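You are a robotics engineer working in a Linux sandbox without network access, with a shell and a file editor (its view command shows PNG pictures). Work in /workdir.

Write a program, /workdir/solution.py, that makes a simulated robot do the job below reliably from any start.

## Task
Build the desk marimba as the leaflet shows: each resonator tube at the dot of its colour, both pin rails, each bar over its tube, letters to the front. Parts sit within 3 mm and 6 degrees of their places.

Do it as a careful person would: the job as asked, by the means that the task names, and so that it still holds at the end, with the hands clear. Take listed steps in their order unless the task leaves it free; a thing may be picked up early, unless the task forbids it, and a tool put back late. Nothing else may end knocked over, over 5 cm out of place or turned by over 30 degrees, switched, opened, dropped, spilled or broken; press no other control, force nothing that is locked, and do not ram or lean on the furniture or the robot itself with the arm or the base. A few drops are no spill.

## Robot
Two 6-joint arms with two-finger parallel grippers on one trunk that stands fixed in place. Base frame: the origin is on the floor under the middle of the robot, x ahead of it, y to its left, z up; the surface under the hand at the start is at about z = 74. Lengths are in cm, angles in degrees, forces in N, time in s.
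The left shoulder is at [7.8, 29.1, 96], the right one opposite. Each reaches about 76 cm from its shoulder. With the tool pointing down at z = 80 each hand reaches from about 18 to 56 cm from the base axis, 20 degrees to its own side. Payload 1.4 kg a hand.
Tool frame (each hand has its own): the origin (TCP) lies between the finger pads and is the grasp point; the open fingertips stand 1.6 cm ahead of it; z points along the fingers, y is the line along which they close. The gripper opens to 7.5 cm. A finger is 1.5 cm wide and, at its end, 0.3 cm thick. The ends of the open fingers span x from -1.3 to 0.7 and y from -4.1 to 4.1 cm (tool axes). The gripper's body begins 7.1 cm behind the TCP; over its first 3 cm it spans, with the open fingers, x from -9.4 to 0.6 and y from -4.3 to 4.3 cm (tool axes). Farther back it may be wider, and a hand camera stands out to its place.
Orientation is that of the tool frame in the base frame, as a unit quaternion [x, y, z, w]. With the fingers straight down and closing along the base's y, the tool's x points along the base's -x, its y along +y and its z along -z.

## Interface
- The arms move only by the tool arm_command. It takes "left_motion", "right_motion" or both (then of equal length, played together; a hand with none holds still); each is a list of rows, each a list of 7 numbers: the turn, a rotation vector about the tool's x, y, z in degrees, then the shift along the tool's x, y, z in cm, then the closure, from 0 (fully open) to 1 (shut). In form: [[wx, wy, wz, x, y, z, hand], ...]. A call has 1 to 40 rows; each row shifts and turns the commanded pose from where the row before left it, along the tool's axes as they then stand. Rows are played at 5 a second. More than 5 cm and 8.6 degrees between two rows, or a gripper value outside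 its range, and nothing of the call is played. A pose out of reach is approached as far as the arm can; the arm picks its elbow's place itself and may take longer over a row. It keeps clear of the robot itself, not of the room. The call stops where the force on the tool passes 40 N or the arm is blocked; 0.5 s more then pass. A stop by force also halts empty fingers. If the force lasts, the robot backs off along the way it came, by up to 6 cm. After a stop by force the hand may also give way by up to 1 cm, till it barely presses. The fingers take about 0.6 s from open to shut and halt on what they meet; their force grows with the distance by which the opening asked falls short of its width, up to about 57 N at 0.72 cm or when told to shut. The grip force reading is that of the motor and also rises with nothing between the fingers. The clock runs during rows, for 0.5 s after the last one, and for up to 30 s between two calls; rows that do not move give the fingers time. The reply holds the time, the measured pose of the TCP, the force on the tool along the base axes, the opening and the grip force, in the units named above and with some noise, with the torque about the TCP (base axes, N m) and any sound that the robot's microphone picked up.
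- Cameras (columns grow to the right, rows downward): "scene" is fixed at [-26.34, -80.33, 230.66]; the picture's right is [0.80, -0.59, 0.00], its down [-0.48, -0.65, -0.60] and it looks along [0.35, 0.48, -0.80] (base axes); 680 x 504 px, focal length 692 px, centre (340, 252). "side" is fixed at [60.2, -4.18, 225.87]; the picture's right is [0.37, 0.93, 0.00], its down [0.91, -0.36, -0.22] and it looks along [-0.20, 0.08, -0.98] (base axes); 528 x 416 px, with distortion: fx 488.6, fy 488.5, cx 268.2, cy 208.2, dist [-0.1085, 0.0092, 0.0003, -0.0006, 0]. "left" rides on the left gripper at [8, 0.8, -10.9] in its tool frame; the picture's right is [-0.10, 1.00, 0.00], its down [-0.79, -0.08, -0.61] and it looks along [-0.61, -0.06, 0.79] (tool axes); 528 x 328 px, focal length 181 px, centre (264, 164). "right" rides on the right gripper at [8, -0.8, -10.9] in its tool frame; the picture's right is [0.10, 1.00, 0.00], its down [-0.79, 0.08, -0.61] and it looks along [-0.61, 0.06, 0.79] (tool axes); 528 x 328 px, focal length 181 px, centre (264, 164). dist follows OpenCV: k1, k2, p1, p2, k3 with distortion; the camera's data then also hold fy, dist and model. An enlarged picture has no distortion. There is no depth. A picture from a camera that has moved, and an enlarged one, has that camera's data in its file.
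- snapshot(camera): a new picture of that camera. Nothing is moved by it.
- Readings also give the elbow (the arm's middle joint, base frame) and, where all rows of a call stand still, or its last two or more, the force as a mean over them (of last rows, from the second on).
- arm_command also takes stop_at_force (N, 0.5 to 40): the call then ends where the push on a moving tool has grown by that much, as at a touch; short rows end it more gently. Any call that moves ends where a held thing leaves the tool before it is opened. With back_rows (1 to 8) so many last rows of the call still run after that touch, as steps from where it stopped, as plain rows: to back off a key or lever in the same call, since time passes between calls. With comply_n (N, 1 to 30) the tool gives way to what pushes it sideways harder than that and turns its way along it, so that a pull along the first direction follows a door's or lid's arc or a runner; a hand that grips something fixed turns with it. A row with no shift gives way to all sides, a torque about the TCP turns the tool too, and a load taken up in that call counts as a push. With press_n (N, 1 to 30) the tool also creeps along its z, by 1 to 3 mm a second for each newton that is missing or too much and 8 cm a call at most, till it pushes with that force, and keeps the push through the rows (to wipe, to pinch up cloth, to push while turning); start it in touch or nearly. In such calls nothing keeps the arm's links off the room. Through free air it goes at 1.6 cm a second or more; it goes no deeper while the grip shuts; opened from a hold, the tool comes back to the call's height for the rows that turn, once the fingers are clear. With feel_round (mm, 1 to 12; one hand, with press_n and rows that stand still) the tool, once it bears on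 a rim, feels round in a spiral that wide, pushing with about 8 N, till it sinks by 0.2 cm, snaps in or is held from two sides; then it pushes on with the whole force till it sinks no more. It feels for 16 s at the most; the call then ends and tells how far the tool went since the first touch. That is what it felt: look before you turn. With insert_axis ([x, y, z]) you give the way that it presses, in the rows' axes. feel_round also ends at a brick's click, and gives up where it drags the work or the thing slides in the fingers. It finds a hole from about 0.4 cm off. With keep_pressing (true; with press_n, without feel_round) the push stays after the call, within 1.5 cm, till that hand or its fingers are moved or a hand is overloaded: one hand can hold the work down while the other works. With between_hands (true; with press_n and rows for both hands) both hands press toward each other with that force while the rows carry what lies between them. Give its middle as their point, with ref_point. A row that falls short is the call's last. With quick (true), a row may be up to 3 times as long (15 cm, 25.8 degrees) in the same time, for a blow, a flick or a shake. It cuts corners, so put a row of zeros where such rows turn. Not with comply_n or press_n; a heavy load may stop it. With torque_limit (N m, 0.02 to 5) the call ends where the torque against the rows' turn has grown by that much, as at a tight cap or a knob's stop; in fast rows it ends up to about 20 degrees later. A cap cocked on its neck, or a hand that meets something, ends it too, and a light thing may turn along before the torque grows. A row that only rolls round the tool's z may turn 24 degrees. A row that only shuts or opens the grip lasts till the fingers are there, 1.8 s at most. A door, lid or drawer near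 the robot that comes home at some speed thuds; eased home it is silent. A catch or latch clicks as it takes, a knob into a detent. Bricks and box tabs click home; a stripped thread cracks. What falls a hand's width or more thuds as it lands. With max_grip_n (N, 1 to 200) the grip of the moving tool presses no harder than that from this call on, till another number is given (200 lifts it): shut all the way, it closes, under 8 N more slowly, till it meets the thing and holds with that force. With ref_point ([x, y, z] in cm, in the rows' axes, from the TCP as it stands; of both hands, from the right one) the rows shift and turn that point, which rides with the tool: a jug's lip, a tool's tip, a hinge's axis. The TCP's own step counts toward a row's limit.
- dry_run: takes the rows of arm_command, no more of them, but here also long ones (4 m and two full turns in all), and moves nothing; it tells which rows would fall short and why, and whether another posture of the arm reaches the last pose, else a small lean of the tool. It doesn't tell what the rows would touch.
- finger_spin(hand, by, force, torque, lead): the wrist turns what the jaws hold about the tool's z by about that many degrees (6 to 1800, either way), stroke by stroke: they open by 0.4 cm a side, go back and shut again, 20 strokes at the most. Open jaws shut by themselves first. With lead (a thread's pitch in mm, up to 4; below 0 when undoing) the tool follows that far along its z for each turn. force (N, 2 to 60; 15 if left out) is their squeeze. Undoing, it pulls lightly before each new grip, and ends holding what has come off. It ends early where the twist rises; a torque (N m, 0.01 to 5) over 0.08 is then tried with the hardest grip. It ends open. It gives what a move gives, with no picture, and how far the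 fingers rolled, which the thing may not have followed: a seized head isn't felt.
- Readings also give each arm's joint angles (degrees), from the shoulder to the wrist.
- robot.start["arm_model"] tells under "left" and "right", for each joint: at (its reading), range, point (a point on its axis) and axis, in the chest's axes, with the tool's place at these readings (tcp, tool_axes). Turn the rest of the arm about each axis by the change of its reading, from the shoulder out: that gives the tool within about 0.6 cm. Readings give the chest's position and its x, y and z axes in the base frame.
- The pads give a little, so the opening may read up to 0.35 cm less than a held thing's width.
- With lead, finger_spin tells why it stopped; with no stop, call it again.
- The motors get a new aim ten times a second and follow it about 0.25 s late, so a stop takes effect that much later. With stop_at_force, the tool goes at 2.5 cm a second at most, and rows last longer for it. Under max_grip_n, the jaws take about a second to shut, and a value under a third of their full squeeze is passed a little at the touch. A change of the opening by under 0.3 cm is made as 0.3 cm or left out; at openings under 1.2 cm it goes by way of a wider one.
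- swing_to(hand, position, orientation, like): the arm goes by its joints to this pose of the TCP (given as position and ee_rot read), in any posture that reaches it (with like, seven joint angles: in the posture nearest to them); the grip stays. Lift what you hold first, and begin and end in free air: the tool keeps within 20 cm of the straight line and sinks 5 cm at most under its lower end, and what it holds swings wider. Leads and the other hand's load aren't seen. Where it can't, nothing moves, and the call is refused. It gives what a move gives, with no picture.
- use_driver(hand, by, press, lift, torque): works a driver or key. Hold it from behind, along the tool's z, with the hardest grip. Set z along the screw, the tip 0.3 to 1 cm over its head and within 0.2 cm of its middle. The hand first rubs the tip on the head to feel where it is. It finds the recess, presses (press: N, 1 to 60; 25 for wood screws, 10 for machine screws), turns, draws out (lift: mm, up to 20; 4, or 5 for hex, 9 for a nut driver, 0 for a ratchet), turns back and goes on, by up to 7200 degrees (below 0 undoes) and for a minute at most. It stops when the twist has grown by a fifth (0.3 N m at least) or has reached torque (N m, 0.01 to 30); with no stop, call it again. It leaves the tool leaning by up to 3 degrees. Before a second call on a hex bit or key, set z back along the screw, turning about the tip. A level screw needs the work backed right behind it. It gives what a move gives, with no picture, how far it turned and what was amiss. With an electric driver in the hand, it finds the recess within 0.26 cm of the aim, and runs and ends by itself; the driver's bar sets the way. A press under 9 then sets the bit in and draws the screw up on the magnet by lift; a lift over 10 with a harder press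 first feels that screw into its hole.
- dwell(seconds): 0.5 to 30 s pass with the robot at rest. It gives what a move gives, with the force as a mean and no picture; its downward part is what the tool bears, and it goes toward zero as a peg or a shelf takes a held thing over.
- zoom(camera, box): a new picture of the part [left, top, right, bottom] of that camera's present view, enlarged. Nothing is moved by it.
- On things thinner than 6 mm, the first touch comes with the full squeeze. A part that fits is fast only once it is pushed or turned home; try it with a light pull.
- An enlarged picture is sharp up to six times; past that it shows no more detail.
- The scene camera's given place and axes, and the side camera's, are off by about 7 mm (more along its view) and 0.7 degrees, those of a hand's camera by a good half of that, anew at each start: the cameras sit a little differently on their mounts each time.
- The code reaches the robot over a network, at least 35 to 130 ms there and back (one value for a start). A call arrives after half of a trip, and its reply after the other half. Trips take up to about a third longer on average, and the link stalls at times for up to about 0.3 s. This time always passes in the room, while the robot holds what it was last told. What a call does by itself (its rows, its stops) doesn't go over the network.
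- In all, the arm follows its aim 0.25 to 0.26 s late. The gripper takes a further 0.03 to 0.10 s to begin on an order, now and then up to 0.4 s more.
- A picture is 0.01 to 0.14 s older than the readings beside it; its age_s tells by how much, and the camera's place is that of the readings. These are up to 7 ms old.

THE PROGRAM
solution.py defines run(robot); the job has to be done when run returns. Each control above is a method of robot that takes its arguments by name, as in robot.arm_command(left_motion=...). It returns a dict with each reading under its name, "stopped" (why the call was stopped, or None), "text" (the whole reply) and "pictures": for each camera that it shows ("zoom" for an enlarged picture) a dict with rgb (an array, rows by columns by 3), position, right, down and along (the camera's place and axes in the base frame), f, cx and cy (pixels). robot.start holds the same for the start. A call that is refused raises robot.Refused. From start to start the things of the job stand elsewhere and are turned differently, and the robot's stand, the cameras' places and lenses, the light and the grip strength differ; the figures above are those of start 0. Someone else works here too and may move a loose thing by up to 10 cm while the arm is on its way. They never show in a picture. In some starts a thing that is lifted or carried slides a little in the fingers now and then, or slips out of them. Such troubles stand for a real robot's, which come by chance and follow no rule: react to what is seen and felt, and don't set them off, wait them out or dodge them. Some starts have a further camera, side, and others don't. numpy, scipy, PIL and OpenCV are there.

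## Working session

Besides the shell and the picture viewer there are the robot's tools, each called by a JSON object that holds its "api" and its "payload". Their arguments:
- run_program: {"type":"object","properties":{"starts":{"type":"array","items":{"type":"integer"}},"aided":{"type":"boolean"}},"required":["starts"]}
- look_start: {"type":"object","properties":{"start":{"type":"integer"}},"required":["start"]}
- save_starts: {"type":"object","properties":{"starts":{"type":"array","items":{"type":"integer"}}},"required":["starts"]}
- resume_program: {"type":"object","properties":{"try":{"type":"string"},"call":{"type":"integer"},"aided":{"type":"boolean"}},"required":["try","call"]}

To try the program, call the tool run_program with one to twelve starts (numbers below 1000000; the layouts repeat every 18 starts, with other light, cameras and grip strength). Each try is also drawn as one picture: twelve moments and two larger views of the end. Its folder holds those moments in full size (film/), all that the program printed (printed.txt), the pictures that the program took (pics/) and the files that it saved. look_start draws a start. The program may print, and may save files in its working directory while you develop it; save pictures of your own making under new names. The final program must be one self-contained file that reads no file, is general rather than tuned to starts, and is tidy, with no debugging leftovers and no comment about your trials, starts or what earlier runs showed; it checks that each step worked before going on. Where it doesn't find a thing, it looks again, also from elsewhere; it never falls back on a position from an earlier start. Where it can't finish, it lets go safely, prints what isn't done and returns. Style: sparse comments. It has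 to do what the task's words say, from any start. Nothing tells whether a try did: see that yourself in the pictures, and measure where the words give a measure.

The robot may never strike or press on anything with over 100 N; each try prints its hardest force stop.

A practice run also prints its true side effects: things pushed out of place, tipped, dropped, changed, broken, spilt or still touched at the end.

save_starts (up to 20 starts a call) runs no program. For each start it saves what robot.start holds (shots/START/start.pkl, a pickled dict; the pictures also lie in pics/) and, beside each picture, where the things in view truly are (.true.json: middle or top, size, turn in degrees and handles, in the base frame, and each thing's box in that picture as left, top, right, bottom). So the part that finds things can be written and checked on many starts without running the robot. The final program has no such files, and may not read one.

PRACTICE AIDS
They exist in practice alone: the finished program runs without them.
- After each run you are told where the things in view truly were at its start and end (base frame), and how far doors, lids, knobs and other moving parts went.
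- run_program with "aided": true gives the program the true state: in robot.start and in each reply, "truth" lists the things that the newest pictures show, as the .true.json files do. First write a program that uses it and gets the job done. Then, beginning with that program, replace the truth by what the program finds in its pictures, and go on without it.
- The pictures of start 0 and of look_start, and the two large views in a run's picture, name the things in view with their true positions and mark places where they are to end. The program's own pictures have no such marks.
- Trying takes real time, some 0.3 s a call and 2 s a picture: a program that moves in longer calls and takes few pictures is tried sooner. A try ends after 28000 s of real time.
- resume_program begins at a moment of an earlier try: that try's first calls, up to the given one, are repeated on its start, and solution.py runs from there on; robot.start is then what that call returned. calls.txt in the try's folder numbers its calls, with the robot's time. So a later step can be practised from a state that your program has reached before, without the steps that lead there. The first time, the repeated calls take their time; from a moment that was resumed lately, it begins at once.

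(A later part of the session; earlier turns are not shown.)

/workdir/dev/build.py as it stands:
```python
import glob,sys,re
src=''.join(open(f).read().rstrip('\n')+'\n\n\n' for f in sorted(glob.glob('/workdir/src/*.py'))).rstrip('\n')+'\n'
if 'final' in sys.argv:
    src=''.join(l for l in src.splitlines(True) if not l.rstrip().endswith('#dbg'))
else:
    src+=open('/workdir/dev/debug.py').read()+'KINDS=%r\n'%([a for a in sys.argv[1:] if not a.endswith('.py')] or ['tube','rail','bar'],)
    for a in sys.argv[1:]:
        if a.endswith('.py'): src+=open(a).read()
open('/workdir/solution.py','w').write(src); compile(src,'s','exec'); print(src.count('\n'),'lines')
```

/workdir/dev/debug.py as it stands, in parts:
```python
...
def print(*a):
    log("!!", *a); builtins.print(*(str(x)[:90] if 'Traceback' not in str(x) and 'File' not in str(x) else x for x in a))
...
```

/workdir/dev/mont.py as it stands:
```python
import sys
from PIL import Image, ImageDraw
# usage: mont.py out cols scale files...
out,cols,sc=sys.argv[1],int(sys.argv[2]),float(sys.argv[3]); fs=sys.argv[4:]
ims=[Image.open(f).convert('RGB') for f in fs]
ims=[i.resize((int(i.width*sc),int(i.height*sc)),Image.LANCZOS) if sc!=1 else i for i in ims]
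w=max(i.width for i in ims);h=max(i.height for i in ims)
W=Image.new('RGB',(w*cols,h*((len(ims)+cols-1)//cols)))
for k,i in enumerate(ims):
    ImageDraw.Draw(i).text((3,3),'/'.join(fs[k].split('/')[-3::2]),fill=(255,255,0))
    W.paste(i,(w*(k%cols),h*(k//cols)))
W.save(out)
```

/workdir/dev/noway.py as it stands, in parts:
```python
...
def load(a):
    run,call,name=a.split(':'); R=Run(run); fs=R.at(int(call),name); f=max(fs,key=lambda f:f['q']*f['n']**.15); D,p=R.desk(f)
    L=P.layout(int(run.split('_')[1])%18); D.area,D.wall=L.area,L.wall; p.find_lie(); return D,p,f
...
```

View /tmp/a.png

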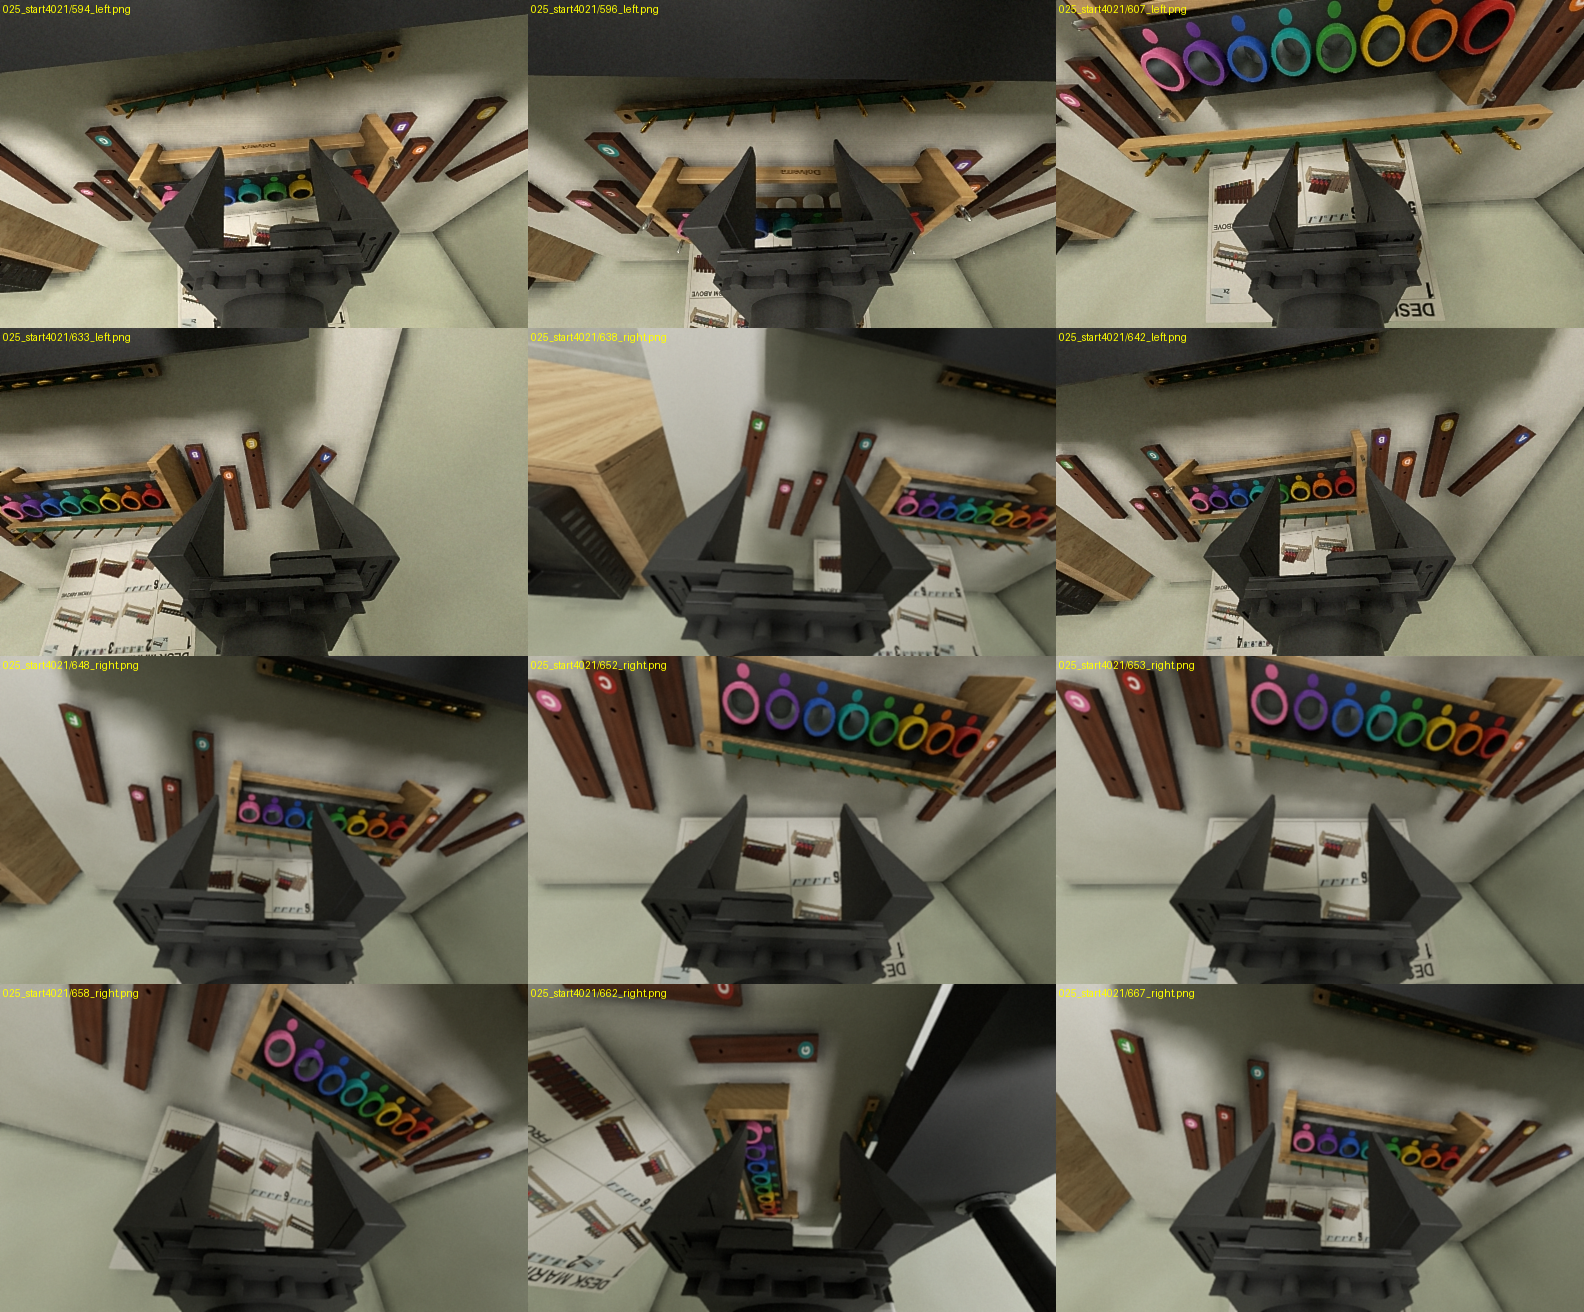

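```bash
cd /workdir && python3 dev/mont.py /tmp/a.png 5 0.5 $(for s in $(ls shots | sort -n | tail -20); do echo shots/$s/pics/000_scene.png; done); python3 - <<'E'
import glob, cv2, numpy as np, pickle
for d in sorted(glob.glob('shots/*'), key=lambda s:int(s.split('/')[1])):
    s = pickle.load(open(d+'/start.pkl','rb')); p = s['pictures']['scene']
    R = np.array([p['right'],p['down'],p['along']])
    def b(xs, ys):
        P = np.array([(x,y,74) for x in xs for y in ys]); q=(P-p['position'])@R.T; u=(q[:,:2]/q[:,2:]*p['f']+(p['cx'],p['cy'])).astype(int)
        u=u[(u>=0).all(1)&(u[:,0]<p['rgb'].shape[1])&(u[:,1]<p['rgb'].shape[0])]
        return np.percentile(p['rgb'][u[:,1],u[:,0]].mean(1),80)
    n=int(d.split('/')[1]); print(n, n%18, int(p['rgb'].mean()), int(b(range(18,26),range(-25,25))), int(b(range(30,60),range(-40,30))), end=' | ')
E
```

```text
0 0 139 188 189 | 1 1 119 134 157 | 2 2 140 202 188 | 3 3 131 129 206 | 4 4 131 192 162 | 5 5 131 136 178 | 6 6 115 129 167 | 7 7 113 159 145 | 8 8 115 129 163 | 9 9 124 76 184 | 10 10 132 181 179 | 11 11 134 147 179 | 12 12 114 98 128 | 13 13 123 124 171 | 14 14 133 161 176 | 15 15 121 139 169 | 16 16 119 130 167 | 17 17 118 133 150 | 4021 7 85 26 90 | 13577 5 131 123 197 | 27311 5 128 147 169 | 48213 9 122 45 185 | 77102 8 135 170 202 | 91555 7 107 139 165 | 120034 10 134 148 179 | 183377 11 111 121 148 | 240911 17 136 51 194 | 301226 14 133 167 170 | 355019 5 120 195 143 | 417788 8 114 147 176 | 499321 1 115 129 171 | 560442 12 159 163 200 | 612907 7 118 187 179 | 688150 10 108 115 135 | 731264 14 109 138 134 | 802873 1 124 142 178 | 869930 8 143 167 213 | 955001 11 139 132 182 | 
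```

View /tmp/a.png

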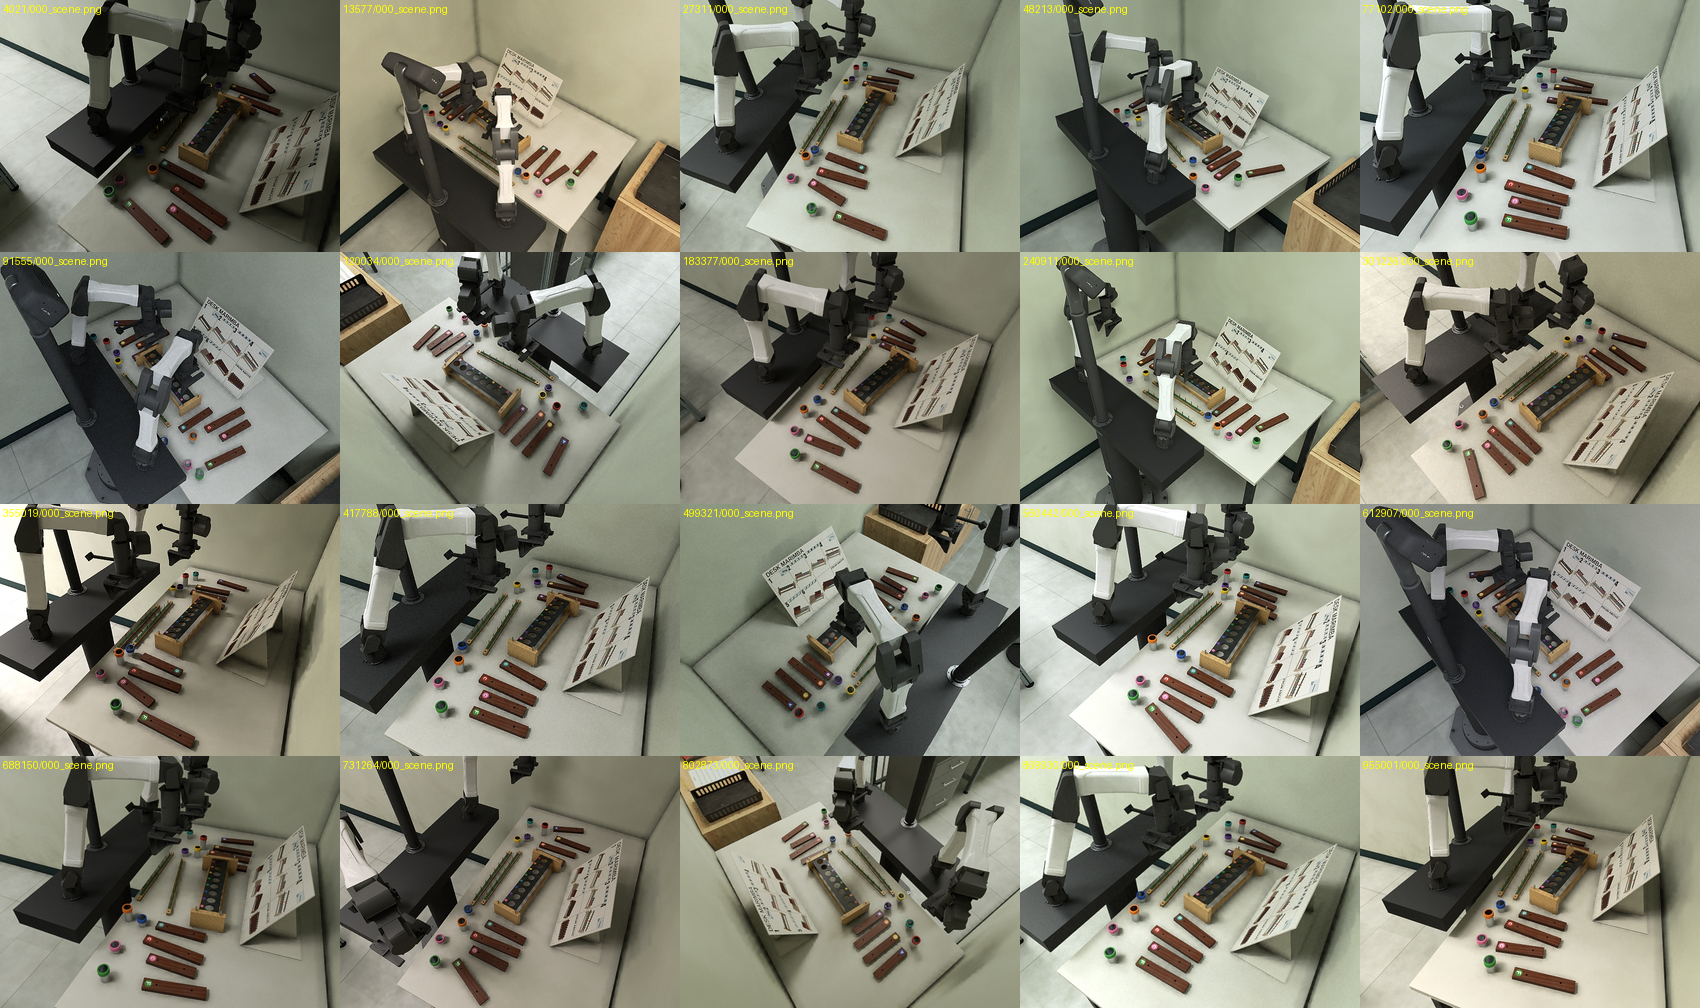

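{"api": "save_starts", "payload": {"starts": [1807,1825,1843,1861,1879,1897,1915,1933,1951,1969,1987,2005,2023,2041,2059,2077,2095,2113,2131,2149]}}

```text
shots/1807: start.pkl, pics/000_scene.true.json, pics/000_right.true.json, pics/000_left.true.json, pics/000_side.true.json
shots/1825: start.pkl, pics/000_scene.true.json, pics/000_right.true.json, pics/000_left.true.json, pics/000_side.true.json
shots/1843: start.pkl, pics/000_scene.true.json, pics/000_right.true.json, pics/000_left.true.json, pics/000_side.true.json
shots/1861: start.pkl, pics/000_scene.true.json, pics/000_right.true.json, pics/000_left.true.json, pics/000_side.true.json
shots/1879: start.pkl, pics/000_scene.true.json, pics/000_right.true.json, pics/000_left.true.json, pics/000_side.true.json
shots/1897: start.pkl, pics/000_scene.true.json, pics/000_right.true.json, pics/000_left.true.json, pics/000_side.true.json
shots/1915: start.pkl, pics/000_scene.true.json, pics/000_right.true.json, pics/000_left.true.json, pics/000_side.true.json
shots/1933: start.pkl, pics/000_scene.true.json, pics/000_right.true.json, pics/000_left.true.json, pics/000_side.true.json
shots/1951: start.pkl, pics/000_scene.true.json, pics/000_right.true.json, pics/000_left.true.json, pics/000_side.true.json
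shots/1969: start.pkl, pics/000_scene.true.json, pics/000_right.true.json, pics/000_left.true.json, pics/000_side.true.json
shots/1987: start.pkl, pics/000_scene.true.json, pics/000_right.true.json, pics/000_left.true.json, pics/000_side.true.json
shots/2005: start.pkl, pics/000_scene.true.json, pics/000_right.true.json, pics/000_left.true.json, pics/000_side.true.json
shots/2023: start.pkl, pics/000_scene.true.json, pics/000_right.true.json, pics/000_left.true.json, pics/000_side.true.json
shots/2041: start.pkl, pics/000_scene.true.json, pics/000_right.true.json, pics/000_left.true.json, pics/000_side.true.json
shots/2059: start.pkl, pics/000_scene.true.json, pics/000_right.true.json, pics/000_left.true.json, pics/000_side.true.json
shots/2077: start.pkl, pics/000_scene.true.json, pics/000_right.true.json, pics/000_left.true.json, pics/000_side.true.json
shots/2095: start.pkl, pics/000_scene.true.json, pics/000_right.true.json, pics/000_left.true.json, pics/000_side.true.json
shots/2113: start.pkl, pics/000_scene.true.json, pics/000_right.true.json, pics/000_left.true.json, pics/000_side.true.json
shots/2131: start.pkl, pics/000_scene.true.json, pics/000_right.true.json, pics/000_left.true.json, pics/000_side.true.json
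shots/2149: start.pkl, pics/000_scene.true.json, pics/000_right.true.json, pics/000_left.true.json, pics/000_side.true.json
```

{"api": "save_starts", "payload": {"starts": [1813,1831,1849,1867,1885,1903,1921,1939,1957,1975,1993,2011,2029,2047,2065,2083,2101,2119,2137,2155]}}

```text
shots/1813: start.pkl, pics/000_scene.true.json, pics/000_right.true.json, pics/000_left.true.json, pics/000_side.true.json
shots/1831: start.pkl, pics/000_scene.true.json, pics/000_right.true.json, pics/000_left.true.json, pics/000_side.true.json
shots/1849: start.pkl, pics/000_scene.true.json, pics/000_right.true.json, pics/000_left.true.json, pics/000_side.true.json
shots/1867: start.pkl, pics/000_scene.true.json, pics/000_right.true.json, pics/000_left.true.json, pics/000_side.true.json
shots/1885: start.pkl, pics/000_scene.true.json, pics/000_right.true.json, pics/000_left.true.json, pics/000_side.true.json
shots/1903: start.pkl, pics/000_scene.true.json, pics/000_right.true.json, pics/000_left.true.json, pics/000_side.true.json
shots/1921: start.pkl, pics/000_scene.true.json, pics/000_right.true.json, pics/000_left.true.json, pics/000_side.true.json
shots/1939: start.pkl, pics/000_scene.true.json, pics/000_right.true.json, pics/000_left.true.json, pics/000_side.true.json
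shots/1957: start.pkl, pics/000_scene.true.json, pics/000_right.true.json, pics/000_left.true.json, pics/000_side.true.json
shots/1975: start.pkl, pics/000_scene.true.json, pics/000_right.true.json, pics/000_left.true.json, pics/000_side.true.json
shots/1993: start.pkl, pics/000_scene.true.json, pics/000_right.true.json, pics/000_left.true.json, pics/000_side.true.json
shots/2011: start.pkl, pics/000_scene.true.json, pics/000_right.true.json, pics/000_left.true.json, pics/000_side.true.json
shots/2029: start.pkl, pics/000_scene.true.json, pics/000_right.true.json, pics/000_left.true.json, pics/000_side.true.json
shots/2047: start.pkl, pics/000_scene.true.json, pics/000_right.true.json, pics/000_left.true.json, pics/000_side.true.json
shots/2065: start.pkl, pics/000_scene.true.json, pics/000_right.true.json, pics/000_left.true.json, pics/000_side.true.json
shots/2083: start.pkl, pics/000_scene.true.json, pics/000_right.true.json, pics/000_left.true.json, pics/000_side.true.json
shots/2101: start.pkl, pics/000_scene.true.json, pics/000_right.true.json, pics/000_left.true.json, pics/000_side.true.json
shots/2119: start.pkl, pics/000_scene.true.json, pics/000_right.true.json, pics/000_left.true.json, pics/000_side.true.json
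shots/2137: start.pkl, pics/000_scene.true.json, pics/000_right.true.json, pics/000_left.true.json, pics/000_side.true.json
shots/2155: start.pkl, pics/000_scene.true.json, pics/000_right.true.json, pics/000_left.true.json, pics/000_side.true.json
```

{"api": "save_starts", "payload": {"starts": [1804,1822,1840,1858,1876,1894,1912,1930,1948,1966,1984,2002,2020,2038,2056,2074,2092,2110,2128,2146]}}

```text
shots/1804: start.pkl, pics/000_scene.true.json, pics/000_right.true.json, pics/000_left.true.json, pics/000_side.true.json
shots/1822: start.pkl, pics/000_scene.true.json, pics/000_right.true.json, pics/000_left.true.json, pics/000_side.true.json
shots/1840: start.pkl, pics/000_scene.true.json, pics/000_right.true.json, pics/000_left.true.json, pics/000_side.true.json
shots/1858: start.pkl, pics/000_scene.true.json, pics/000_right.true.json, pics/000_left.true.json, pics/000_side.true.json
shots/1876: start.pkl, pics/000_scene.true.json, pics/000_right.true.json, pics/000_left.true.json, pics/000_side.true.json
shots/1894: start.pkl, pics/000_scene.true.json, pics/000_right.true.json, pics/000_left.true.json, pics/000_side.true.json
shots/1912: start.pkl, pics/000_scene.true.json, pics/000_right.true.json, pics/000_left.true.json, pics/000_side.true.json
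shots/1930: start.pkl, pics/000_scene.true.json, pics/000_right.true.json, pics/000_left.true.json, pics/000_side.true.json
shots/1948: start.pkl, pics/000_scene.true.json, pics/000_right.true.json, pics/000_left.true.json, pics/000_side.true.json
shots/1966: start.pkl, pics/000_scene.true.json, pics/000_right.true.json, pics/000_left.true.json, pics/000_side.true.json
shots/1984: start.pkl, pics/000_scene.true.json, pics/000_right.true.json, pics/000_left.true.json, pics/000_side.true.json
shots/2002: start.pkl, pics/000_scene.true.json, pics/000_right.true.json, pics/000_left.true.json, pics/000_side.true.json
shots/2020: start.pkl, pics/000_scene.true.json, pics/000_right.true.json, pics/000_left.true.json, pics/000_side.true.json
shots/2038: start.pkl, pics/000_scene.true.json, pics/000_right.true.json, pics/000_left.true.json, pics/000_side.true.json
shots/2056: start.pkl, pics/000_scene.true.json, pics/000_right.true.json, pics/000_left.true.json, pics/000_side.true.json
shots/2074: start.pkl, pics/000_scene.true.json, pics/000_right.true.json, pics/000_left.true.json, pics/000_side.true.json
shots/2092: start.pkl, pics/000_scene.true.json, pics/000_right.true.json, pics/000_left.true.json, pics/000_side.true.json
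shots/2110: start.pkl, pics/000_scene.true.json, pics/000_right.true.json, pics/000_left.true.json, pics/000_side.true.json
shots/2128: start.pkl, pics/000_scene.true.json, pics/000_right.true.json, pics/000_left.true.json, pics/000_side.true.json
shots/2146: start.pkl, pics/000_scene.true.json, pics/000_right.true.json, pics/000_left.true.json, pics/000_side.true.json
```

```bash
cd /workdir && cat > dev/light.py <<'E'
import glob, cv2, numpy as np, pickle
rows=[]
for d in glob.glob('shots/*'):
    s = pickle.load(open(d+'/start.pkl','rb')); r=[]
    for h in ('left','right'):
        p = s['pictures'][h]; R = np.array([p['right'],p['down'],p['along']]); y0=int(p['position'][1])
        def b(xs, ys, pc):
            P = np.array([(x,y,74) for x in xs for y in ys]); q=(P-p['position'])@R.T; u=(q[:,:2]/q[:,2:]*p['f']+(p['cx'],p['cy'])).astype(int)
            u=u[(u>=0).all(1)&(u[:,0]<p['rgb'].shape[1])&(u[:,1]<p['rgb'].shape[0])]
            return np.percentile(p['rgb'][u[:,1],u[:,0]].mean(1),pc) if len(u) else np.nan
        r.append(b(range(18,25),range(y0-20,y0+20),70)/np.percentile(p['rgb'].mean(2),85))
    rows.append((np.nanmean(r), int(d.split('/')[1])))
rows.sort(); print([(n, n%18, round(float(v),2)) for v,n in rows])
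open('/tmp/dark.txt','w').write(' '.join(f'shots/{n}/pics/000_right.png' for _,n in rows[:12]+rows[-4:]))
E
python3 dev/light.py; python3 dev/mont.py /tmp/a.png 4 0.75 $(cat /tmp/dark.txt)
```

```text
[(2119, 13, 0.3), (4021, 7, 0.31), (1912, 4, 0.42), (2128, 4, 0.44), (2059, 7, 0.59), (1951, 7, 0.6), (1849, 13, 0.61), (2041, 7, 0.62), (1861, 7, 0.62), (2011, 13, 0.62), (1825, 7, 0.63), (1807, 7, 0.63), (2149, 7, 0.63), (1903, 13, 0.64), (2095, 7, 0.64), (2083, 13, 0.64), (2077, 7, 0.64), (1915, 7, 0.64), (1987, 7, 0.65), (1897, 7, 0.65), (1885, 13, 0.66), (7, 7, 0.66), (2005, 7, 0.66), (9, 9, 0.66), (1921, 13, 0.67), (1843, 7, 0.67), (2023, 7, 0.68), (1969, 7, 0.69), (12, 12, 0.69), (13, 13, 0.69), (5, 5, 0.7), (1879, 7, 0.7), (2155, 13, 0.7), (91555, 7, 0.7), (1993, 13, 0.71), (48213, 9, 0.71), (13577, 5, 0.71), (1933, 7, 0.72), (2137, 13, 0.72), (2065, 13, 0.72), (2113, 7, 0.72), (1831, 13, 0.73), (560442, 12, 0.73), (1975, 13, 0.73), (955001, 11, 0.73), (2131, 7, 0.74), (1813, 13, 0.74), (1939, 13, 0.74), (1867, 13, 0.76), (417788, 8, 0.76), (2047, 13, 0.76), (612907, 7, 0.76), (1, 1, 0.76), (688150, 10, 0.77), (10, 10, 0.77), (1957, 13, 0.77), (869930, 8, 0.77), (6, 6, 0.78), (8, 8, 0.79), (0, 0, 0.79), (27311, 5, 0.8), (120034, 10, 0.81), (240911, 17, 0.81), (15, 15, 0.82), (77102, 8, 0.83), (17, 17, 0.84), (16, 16, 0.85), (731264, 14, 0.85), (11, 11, 0.87), (2110, 4, 0.87), (2, 2, 0.87), (183377, 11, 0.88), (3, 3, 0.88), (14, 14, 0.88), (301226, 14, 0.89), (802873, 1, 0.9), (1894, 4, 0.92), (2146, 4, 0.92), (1804, 4, 0.93), (2002, 4, 0.93), (2074, 4, 0.94), (499321, 1, 0.94), (1876, 4, 0.95), (1840, 4, 0.95), (1984, 4, 0.95), (2101, 13, 0.96), (2020, 4, 0.96), (2092, 4, 0.97), (2038, 4, 0.97), (1966, 4, 0.98), (1948, 4, 0.98), (1930, 4, 0.98), (1822, 4, 0.98), (1858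, 4, 1.0), (2029, 13, 1.0), (4, 4, 1.03), (2056, 4, 1.03), (355019, 5, 1.08)]
```

View /tmp/a.png

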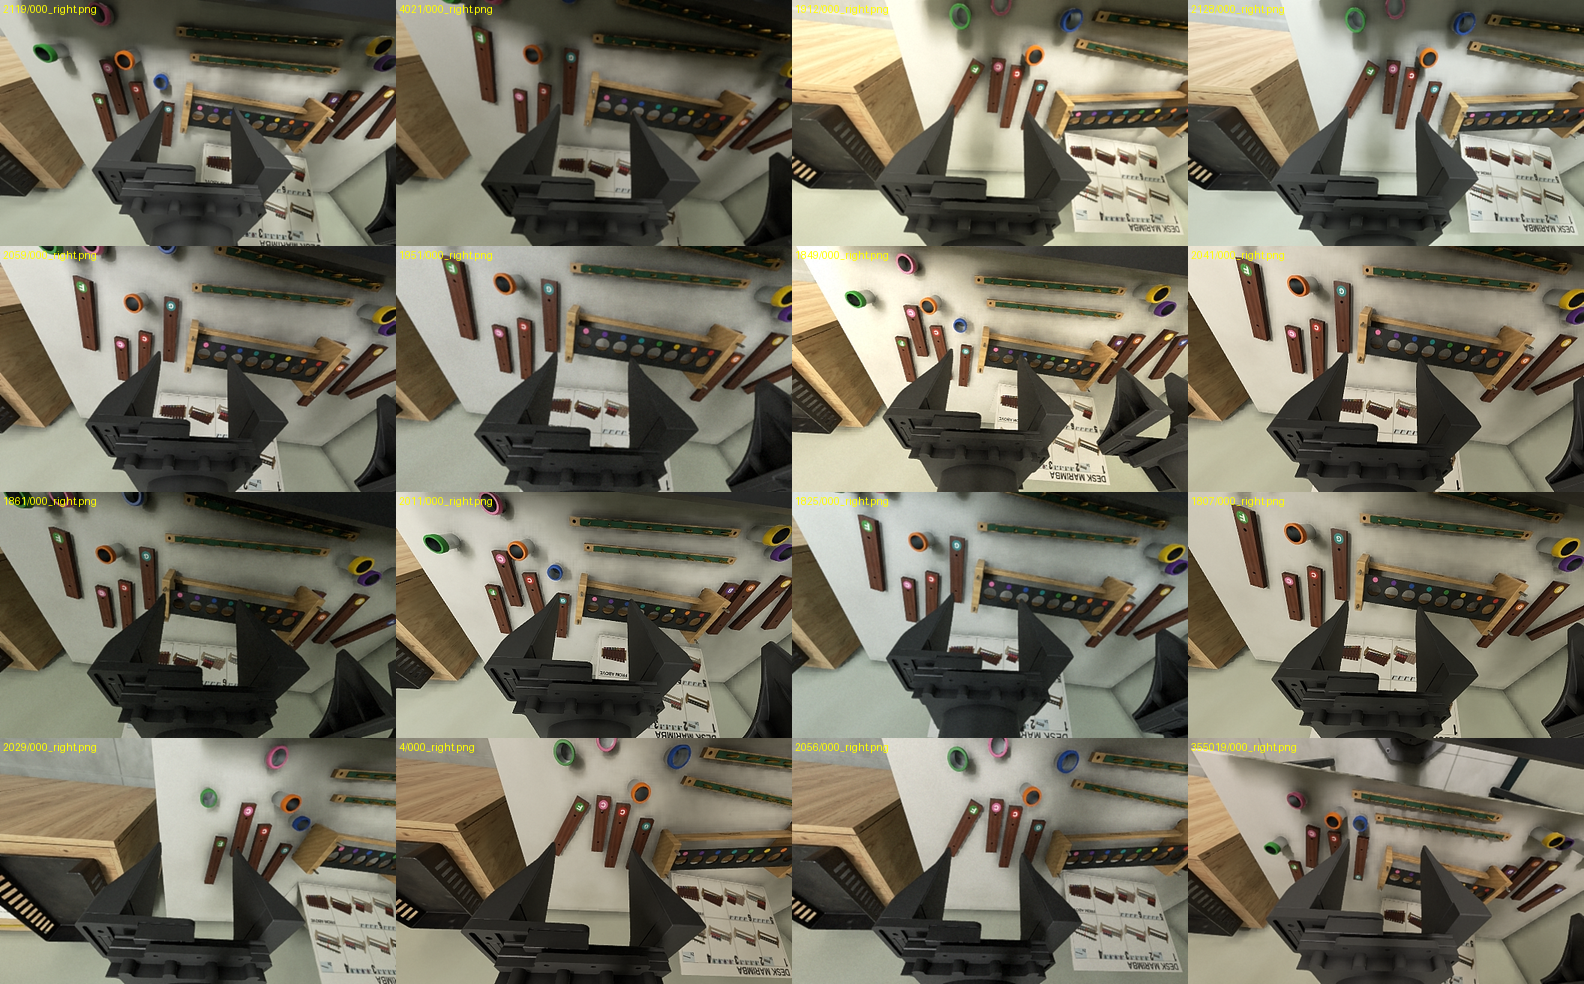

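```bash
cd /workdir && python3 dev/build.py
```

```text
1740 lines
```

{"api": "run_program", "payload": {"starts": [4021,2119,1912,2128,1861,1849], "aided": true}}

```text
start 4021: the program ran to its end; ended at 1183 s after 634 calls; force stops 0; side effects: none; picture: runs/030_start4021/film.png
truly, at the start (base frame, cm): marimba frame middle [37.7, 1.0, 78.9], turned -90.0 degrees; resonator tube middle [23.0, 37.0, 77.7], turned -105.0 degrees; tone bar middle [47.7, -30.3, 74.7], turned -95.0 degrees; resonator tube middle [29.6, -30.0, 77.2], turned -83.0 degrees; tone bar middle [45.9, 28.9, 74.7], turned -91.0 degrees; resonator tube middle [22.2, 23.5, 76.8], turned -102.0 degrees; tone bar middle [38.8, 35.4, 74.7], turned -88.0 degrees; resonator tube middle [22.3, -44.4, 76.6], turned -77.0 degrees; tone bar middle [36.6, -44.2, 74.7], turned -99.0 degrees; resonator tube middle [19.3, 45.9, 76.3], turned -60.0 degrees; tone bar middle [36.7, -22.9, 74.7], turned -89.0 degrees; resonator tube middle [18.5, -24.2, 76.0], turned -95.0 degrees; tone bar middle [41.1, 46.4, 74.7], turned -122.0 degrees; resonator tube middle [24.6, 30.2, 75.7], turned -125.0 degrees; tone bar middle [38.6, 23.3, 74.7], turned -91.0 degrees; resonator tube middle [21.1, -38.1, 75.6], turned -65.0 degrees
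truly, at the end (base frame, cm): marimba frame middle [37.6, 1.0, 78.9], turned -90.0 degrees; resonator tube middle [37.5, 15.4, 79.1], turned -142.0 degrees; tone bar middle [47.7, -30.3, 74.7], turned -95.0 degrees; resonator tube middle [37.6, 11.1, 79.6], turned -7.0 degrees; tone bar middle [45.9, 28.9, 74.7], turned -91.0 degrees; resonator tube middle [37.5, 7.2, 80.0], turned 168.0 degrees; tone bar middle [38.8, 35.4, 74.7], turned -88.0 degrees; resonator tube middle [37.7, 2.9, 80.1], turned 5.0 degrees; tone bar middle [36.6, -44.2, 74.7], turned -99.0 degrees; resonator tube middle [37.7, -1.0, 80.5], turned -115.0 degrees; tone bar middle [36.7, -22.9, 74.7], turned -89.0 degrees; resonator tube middle [37.7, -5.1, 80.8], turned -135.0 degrees; tone bar middle [41.1, 46.4, 74.7], turned -122.0 degrees; resonator tube middle [37.6, -9.2, 81.0], turned -97.0 degrees; tone bar middle [38.6, 23.3, 74.7], turned -91.0 degrees; resonator tube middle [37.7, -13.5, 81.2], turned -11.0 degrees
teal tube: the teal tube is not where it was
rear rail: the rear rail slipped out
front rail: the front rail is not where it was
front rail: no way to take the front rail to its place
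front rail: no way to take the front rail to its place
front rail: the front rail is not where it was
front rail: the front rail is not where it was
front rail: the front rail is not where it was
front rail: the front rail is not where it was
front rail: no way to take the front rail to its place
Stopped: a step of the leaflet could not be finished
Not in place: front rail, red bar, orange bar, yellow bar, green bar, teal bar, blue bar,

start 2119: the program ran to its end; ended at 953 s after 695 calls; force stops 0; side effects: none; picture: runs/030_start2119/film.png
truly, at the start (base frame, cm): marimba frame middle [39.8, 9.8, 78.9], turned -94.0 degrees; resonator tube middle [21.0, 47.4, 77.7], turned -89.0 degrees; tone bar middle [44.1, -21.1, 74.7], turned -85.0 degrees; resonator tube middle [27.4, -21.2, 77.2], turned -91.0 degrees; tone bar middle [40.0, 39.0, 74.7], turned -88.0 degrees; resonator tube middle [19.5, 30.5, 76.8], turned -104.0 degrees; tone bar middle [37.5, 46.5, 74.7], turned -94.0 degrees; resonator tube middle [28.0, -38.5, 76.6], turned -112.0 degrees; tone bar middle [47.8, -33.5, 74.7], turned -94.0 degrees; resonator tube middle [18.0, 54.4, 76.3], turned -103.0 degrees; tone bar middle [48.2, -13.8, 74.7], turned -94.0 degrees; resonator tube middle [32.1, -14.5, 76.0], turned -82.0 degrees; tone bar middle [37.4, 55.0, 74.7], turned -73.0 degrees; resonator tube middle [22.5, 37.5, 75.7], turned -76.0 degrees; tone bar middle [39.5, 33.5, 74.7], turned -90.0 degrees; resonator tube middle [20.0, -25.9, 75.6], turned -127.0 degrees
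truly, at the end (base frame, cm): marimba frame middle [39.8, 9.8, 78.9], turned -94.0 degrees; resonator tube middle [40.7, 24.1, 79.1], turned 161.0 degrees; tone bar middle [40.7, 24.3, 84.4], turned -94.0 degrees; resonator tube middle [40.6, 20.1, 79.6], turned -138.0 degrees; tone bar middle [40.6, 20.2, 84.4], turned -94.0 degrees; resonator tube middle [40.3, 16.0, 80.0], turned -178.0 degrees; tone bar middle [40.3, 16.1, 84.4], turned -94.0 degrees; resonator tube middle [39.9, 11.9, 80.1], turned 8.0 degrees; tone bar middle [39.9, 12.0, 84.4], turned -94.0 degrees; resonator tube middle [39.6, 7.8, 80.5], turned 150.0 degrees; tone bar middle [39.7, 7.9, 84.4], turned -94.0 degrees; resonator tube middle [39.3, 3.6, 80.8], turned -32.0 degrees; tone bar middle [39.3, 3.8, 84.4], turned -94.0 degrees; tone bar middle [39.2, -0.3, 84.4], turned -94.0 degrees; resonator tube middle [38.8, -4.6, 81.2], turned 172.0 degrees; tone bar middle [38.8, -4.4, 84.4], turned -94.0 degrees
The marimba is built.

start 1912: the program ran to its end; ended at 954 s after 662 calls; force stops 0; side effects: none; picture: runs/030_start1912/film.png
truly, at the start (base frame, cm): marimba frame middle [42.2, 9.0, 78.9], turned -82.0 degrees; resonator tube middle [22.9, 45.8, 77.7], turned -59.0 degrees; tone bar middle [43.2, -22.4, 74.7], turned -90.0 degrees; resonator tube middle [29.2, -20.8, 77.2], turned -97.0 degrees; tone bar middle [37.7, 39.2, 74.7], turned -86.0 degrees; resonator tube middle [18.1, 35.3, 76.8], turned -88.0 degrees; tone bar middle [41.2, 46.9, 74.7], turned -92.0 degrees; resonator tube middle [24.4, -35.5, 76.6], turned -111.0 degrees; tone bar middle [41.1, -36.2, 74.7], turned -117.0 degrees; resonator tube middle [22.8, 54.7,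 76.3], turned -76.0 degrees; tone bar middle [45.0, -15.1, 74.7], turned -89.0 degrees; resonator tube middle [23.1, -14.8, 76.0], turned -99.0 degrees; tone bar middle [40.1, 55.9, 74.7], turned -97.0 degrees; resonator tube middle [23.9, 39.4, 75.7], turned -91.0 degrees; tone bar middle [35.3, 32.3, 74.7], turned -90.0 degrees; resonator tube middle [21.8, -28.5, 75.6], turned -102.0 degrees
truly, at the end (base frame, cm): marimba frame middle [42.2, 9.1, 78.9], turned -82.0 degrees; resonator tube middle [40.3, 23.3, 79.1], turned -153.0 degrees; tone bar middle [40.2, 23.4, 84.4], turned -83.0 degrees; resonator tube middle [40.9, 19.2, 79.6], turned -90.0 degrees; tone bar middle [41.0, 19.4, 84.4], turned -82.0 degrees; resonator tube middle [41.4, 15.2, 80.0], turned 173.0 degrees; tone bar middle [41.5, 15.3, 84.4], turned -82.0 degrees; resonator tube middle [42.0, 11.1, 80.1], turned 43.0 degrees; tone bar middle [42.0, 11.2, 84.4], turned -82.0 degrees; resonator tube middle [42.4, 7.1, 80.5], turned -127.0 degrees; tone bar middle [42.5, 7.2, 84.4], turned -82.0 degrees; resonator tube middle [43.0, 3.0, 80.8], turned -98.0 degrees; tone bar middle [43.0, 3.0, 84.4], turned -83.0 degrees; resonator tube middle [43.5, -1.1, 81.0], turned 124.0 degrees; tone bar middle [43.6, -0.9, 84.4], turned -82.0 degrees; resonator tube middle [44.1, -5.3, 81.2], turned 56.0 degrees
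red bar: the red bar is not where it was
The marimba is built.

start 2128: the program ran to its end; ended at 922 s after 670 calls; force stops 0; side effects: none; picture: runs/030_start2128/film.png
truly, at the start (base frame, cm): marimba frame middle [42.2, 9.0, 78.9], turned -82.0 degrees; resonator tube middle [22.9, 45.8, 77.7], turned -59.0 degrees; tone bar middle [43.2, -22.4, 74.7], turned -90.0 degrees; resonator tube middle [29.2, -20.8, 77.2], turned -97.0 degrees; tone bar middle [37.7, 39.2, 74.7], turned -86.0 degrees; resonator tube middle [18.1, 35.3, 76.8], turned -88.0 degrees; tone bar middle [41.2, 46.9, 74.7], turned -92.0 degrees; resonator tube middle [24.4, -35.5, 76.6], turned -111.0 degrees; tone bar middle [41.1, -36.2, 74.7], turned -117.0 degrees; resonator tube middle [22.8, 54.7, 76.3], turned -76.0 degrees; tone bar middle [45.0, -15.1, 74.7], turned -89.0 degrees; resonator tube middle [23.1, -14.8, 76.0], turned -99.0 degrees; tone bar middle [40.1, 55.9, 74.7], turned -97.0 degrees; resonator tube middle [23.9, 39.4, 75.7], turned -91.0 degrees; tone bar middle [35.3, 32.3, 74.7], turned -90.0 degrees; resonator tube middle [21.8, -28.5, 75.6], turned -102.0 degrees
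truly, at the end (base frame, cm): marimba frame middle [42.2, 9.0, 78.9], turned -82.0 degrees; resonator tube middle [40.4, 23.3, 79.1], turned -146.0 degrees; tone bar middle [40.2, 23.4, 84.4], turned -82.0 degrees; resonator tube middle [41.0, 19.2, 79.6], turned -89.0 degrees; tone bar middle [40.9, 19.4, 84.4], turned -82.0 degrees; resonator tube middle [41.5, 15.1, 80.0], turned 169.0 degrees; tone bar middle [41.4, 15.3, 84.4], turned -82.0 degrees; resonator tube middle [42.1, 11.0, 80.1], turned 53.0 degrees; tone bar middle [41.9, 11.2, 84.4], turned -82.0 degrees; resonator tube middle [42.5, 7.1, 80.5], turned -140.0 degrees; tone bar middle [42.5, 7.2, 84.4], turned -82.0 degrees; resonator tube middle [42.9, 2.9, 80.8], turned -98.0 degrees; tone bar middle [43.0, 3.1, 84.4], turned -82.0 degrees; resonator tube middle [43.4, -1.0, 81.0], turned 143.0 degrees; tone bar middle [43.6, -1.0, 84.4], turned -82.0 degrees; resonator tube middle [44.2, -5.1, 81.2], turned -130.0 degrees
The marimba is built.

start 1861: the program ran to its end; ended at 1081 s after 712 calls; force stops 1, the hardest at 40 N; side effects: none; picture: runs/030_start1861/film.png
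truly, at the start (base frame, cm): marimba frame middle [37.7, 1.0, 78.9], turned -90.0 degrees; resonator tube middle [23.0, 37.0, 77.7], turned -105.0 degrees; tone bar middle [47.7, -30.3, 74.7], turned -95.0 degrees; resonator tube middle [29.6, -30.0, 77.2], turned -83.0 degrees; tone bar middle [45.9, 28.9, 74.7], turned -91.0 degrees; resonator tube middle [22.2, 23.5, 76.8], turned -102.0 degrees; tone bar middle [38.8, 35.4, 74.7], turned -88.0 degrees; resonator tube middle [22.3, -44.4, 76.6], turned -77.0 degrees; tone bar middle [36.6, -44.2, 74.7], turned -99.0 degrees; resonator tube middle [19.3, 45.9, 76.3], turned -60.0 degrees; tone bar middle [36.7, -22.9, 74.7], turned -89.0 degrees; resonator tube middle [18.5, -24.2, 76.0], turned -95.0 degrees; tone bar middle [41.1, 46.4, 74.7], turned -122.0 degrees; resonator tube middle [24.6, 30.2, 75.7], turned -125.0 degrees; tone bar middle [38.6, 23.3, 74.7], turned -91.0 degrees; resonator tube middle [21.1, -38.1, 75.6], turned -65.0 degrees
truly, at the end (base frame, cm): marimba frame middle [37.6, 1.0, 78.9], turned -90.0 degrees; resonator tube middle [37.5, 15.4, 79.1], turned -150.0 degrees; tone bar middle [37.5, 15.5, 84.4], turned -89.0 degrees; resonator tube middle [37.5, 11.2, 79.6], turned 48.0 degrees; tone bar middle [37.6, 11.4, 84.4], turned -89.0 degrees; resonator tube middle [37.6, 7.3, 80.0], turned 163.0 degrees; tone bar middle [37.7, 7.3, 84.4], turned -90.0 degrees; resonator tube middle [37.7, 3.0, 80.1], turned 62.0 degrees; tone bar middle [37.6, 3.2, 84.4], turned -90.0 degrees; resonator tube middle [37.6, -0.9, 80.5], turned 167.0 degrees; tone bar middle [37.7, -0.9, 84.4], turned -90.0 degrees; resonator tube middle [37.8, -5.0, 80.8], turned -135.0 degrees; tone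 bar middle [37.7, -5.0, 84.4], turned -90.0 degrees; resonator tube middle [37.7, -9.2, 81.0], turned 103.0 degrees; tone bar middle [37.7, -9.1, 84.4], turned -90.0 degrees; resonator tube middle [37.7, -13.4, 81.2], turned -43.0 degrees
pink tube: the pink tube slipped out
pink tube: the right arm was stopped: stopped in row 1 (right hand): the force on the tool
rear rail: the rear rail is not where it was
teal bar: the teal bar slipped out
The marimba is built.

start 1849: the program ran to its end; ended at 1006 s after 757 calls; force stops 0; side effects: none; picture: runs/030_start1849/film.png
truly, at the start (base frame, cm): marimba frame middle [39.8, 9.8, 78.9], turned -94.0 degrees; resonator tube middle [21.0, 47.4, 77.7], turned -89.0 degrees; tone bar middle [44.1, -21.1, 74.7], turned -85.0 degrees; resonator tube middle [27.4, -21.2, 77.2], turned -91.0 degrees; tone bar middle [40.0, 39.0, 74.7], turned -88.0 degrees; resonator tube middle [19.5, 30.5, 76.8], turned -104.0 degrees; tone bar middle [37.5, 46.5, 74.7], turned -94.0 degrees; resonator tube middle [28.0, -38.5, 76.6], turned -112.0 degrees; tone bar middle [47.8, -33.5, 74.7], turned -94.0 degrees; resonator tube middle [18.0, 54.4, 76.3], turned -103.0 degrees; tone bar middle [48.2, -13.8, 74.7], turned -94.0 degrees; resonator tube middle [32.1, -14.5, 76.0], turned -82.0 degrees; tone bar middle [37.4, 55.0, 74.7], turned -73.0 degrees; resonator tube middle [22.5, 37.5, 75.7], turned -76.0 degrees; tone bar middle [39.5, 33.5, 74.7], turned -90.0 degrees; resonator tube middle [20.0, -25.9, 75.6], turned -127.0 degrees
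truly, at the end (base frame, cm): marimba frame middle [39.8, 9.8, 78.9], turned -94.0 degrees; resonator tube middle [40.9, 24.2, 79.1], turned 162.0 degrees; tone bar middle [40.8, 24.3, 84.4], turned -94.0 degrees; resonator tube middle [40.4, 20.0, 79.6], turned -170.0 degrees; tone bar middle [40.5, 20.2, 84.4], turned -94.0 degrees; resonator tube middle [40.2, 16.0, 80.0], turned 179.0 degrees; tone bar middle [40.2, 16.1, 84.4], turned -94.0 degrees; resonator tube middle [40.0, 11.9, 80.1], turned 13.0 degrees; tone bar middle [39.9, 12.0, 84.4], turned -94.0 degrees; resonator tube middle [39.6, 7.8, 80.5], turned 140.0 degrees; tone bar middle [39.6, 7.9, 84.4], turned -94.0 degrees; resonator tube middle [39.3, 3.6, 80.8], turned -32.0 degrees; tone bar middle [39.4, 3.8, 84.4], turned -94.0 degrees; resonator tube middle [39.1, -0.3, 81.0], turned -133.0 degrees; tone bar middle [39.1, -0.3, 84.4], turned -94.0 degrees; resonator tube middle [38.8, -4.4, 81.2], turned 174.0 degrees
orange tube: the orange tube does not go in
red bar: the red bar slipped out
The marimba is built.
```

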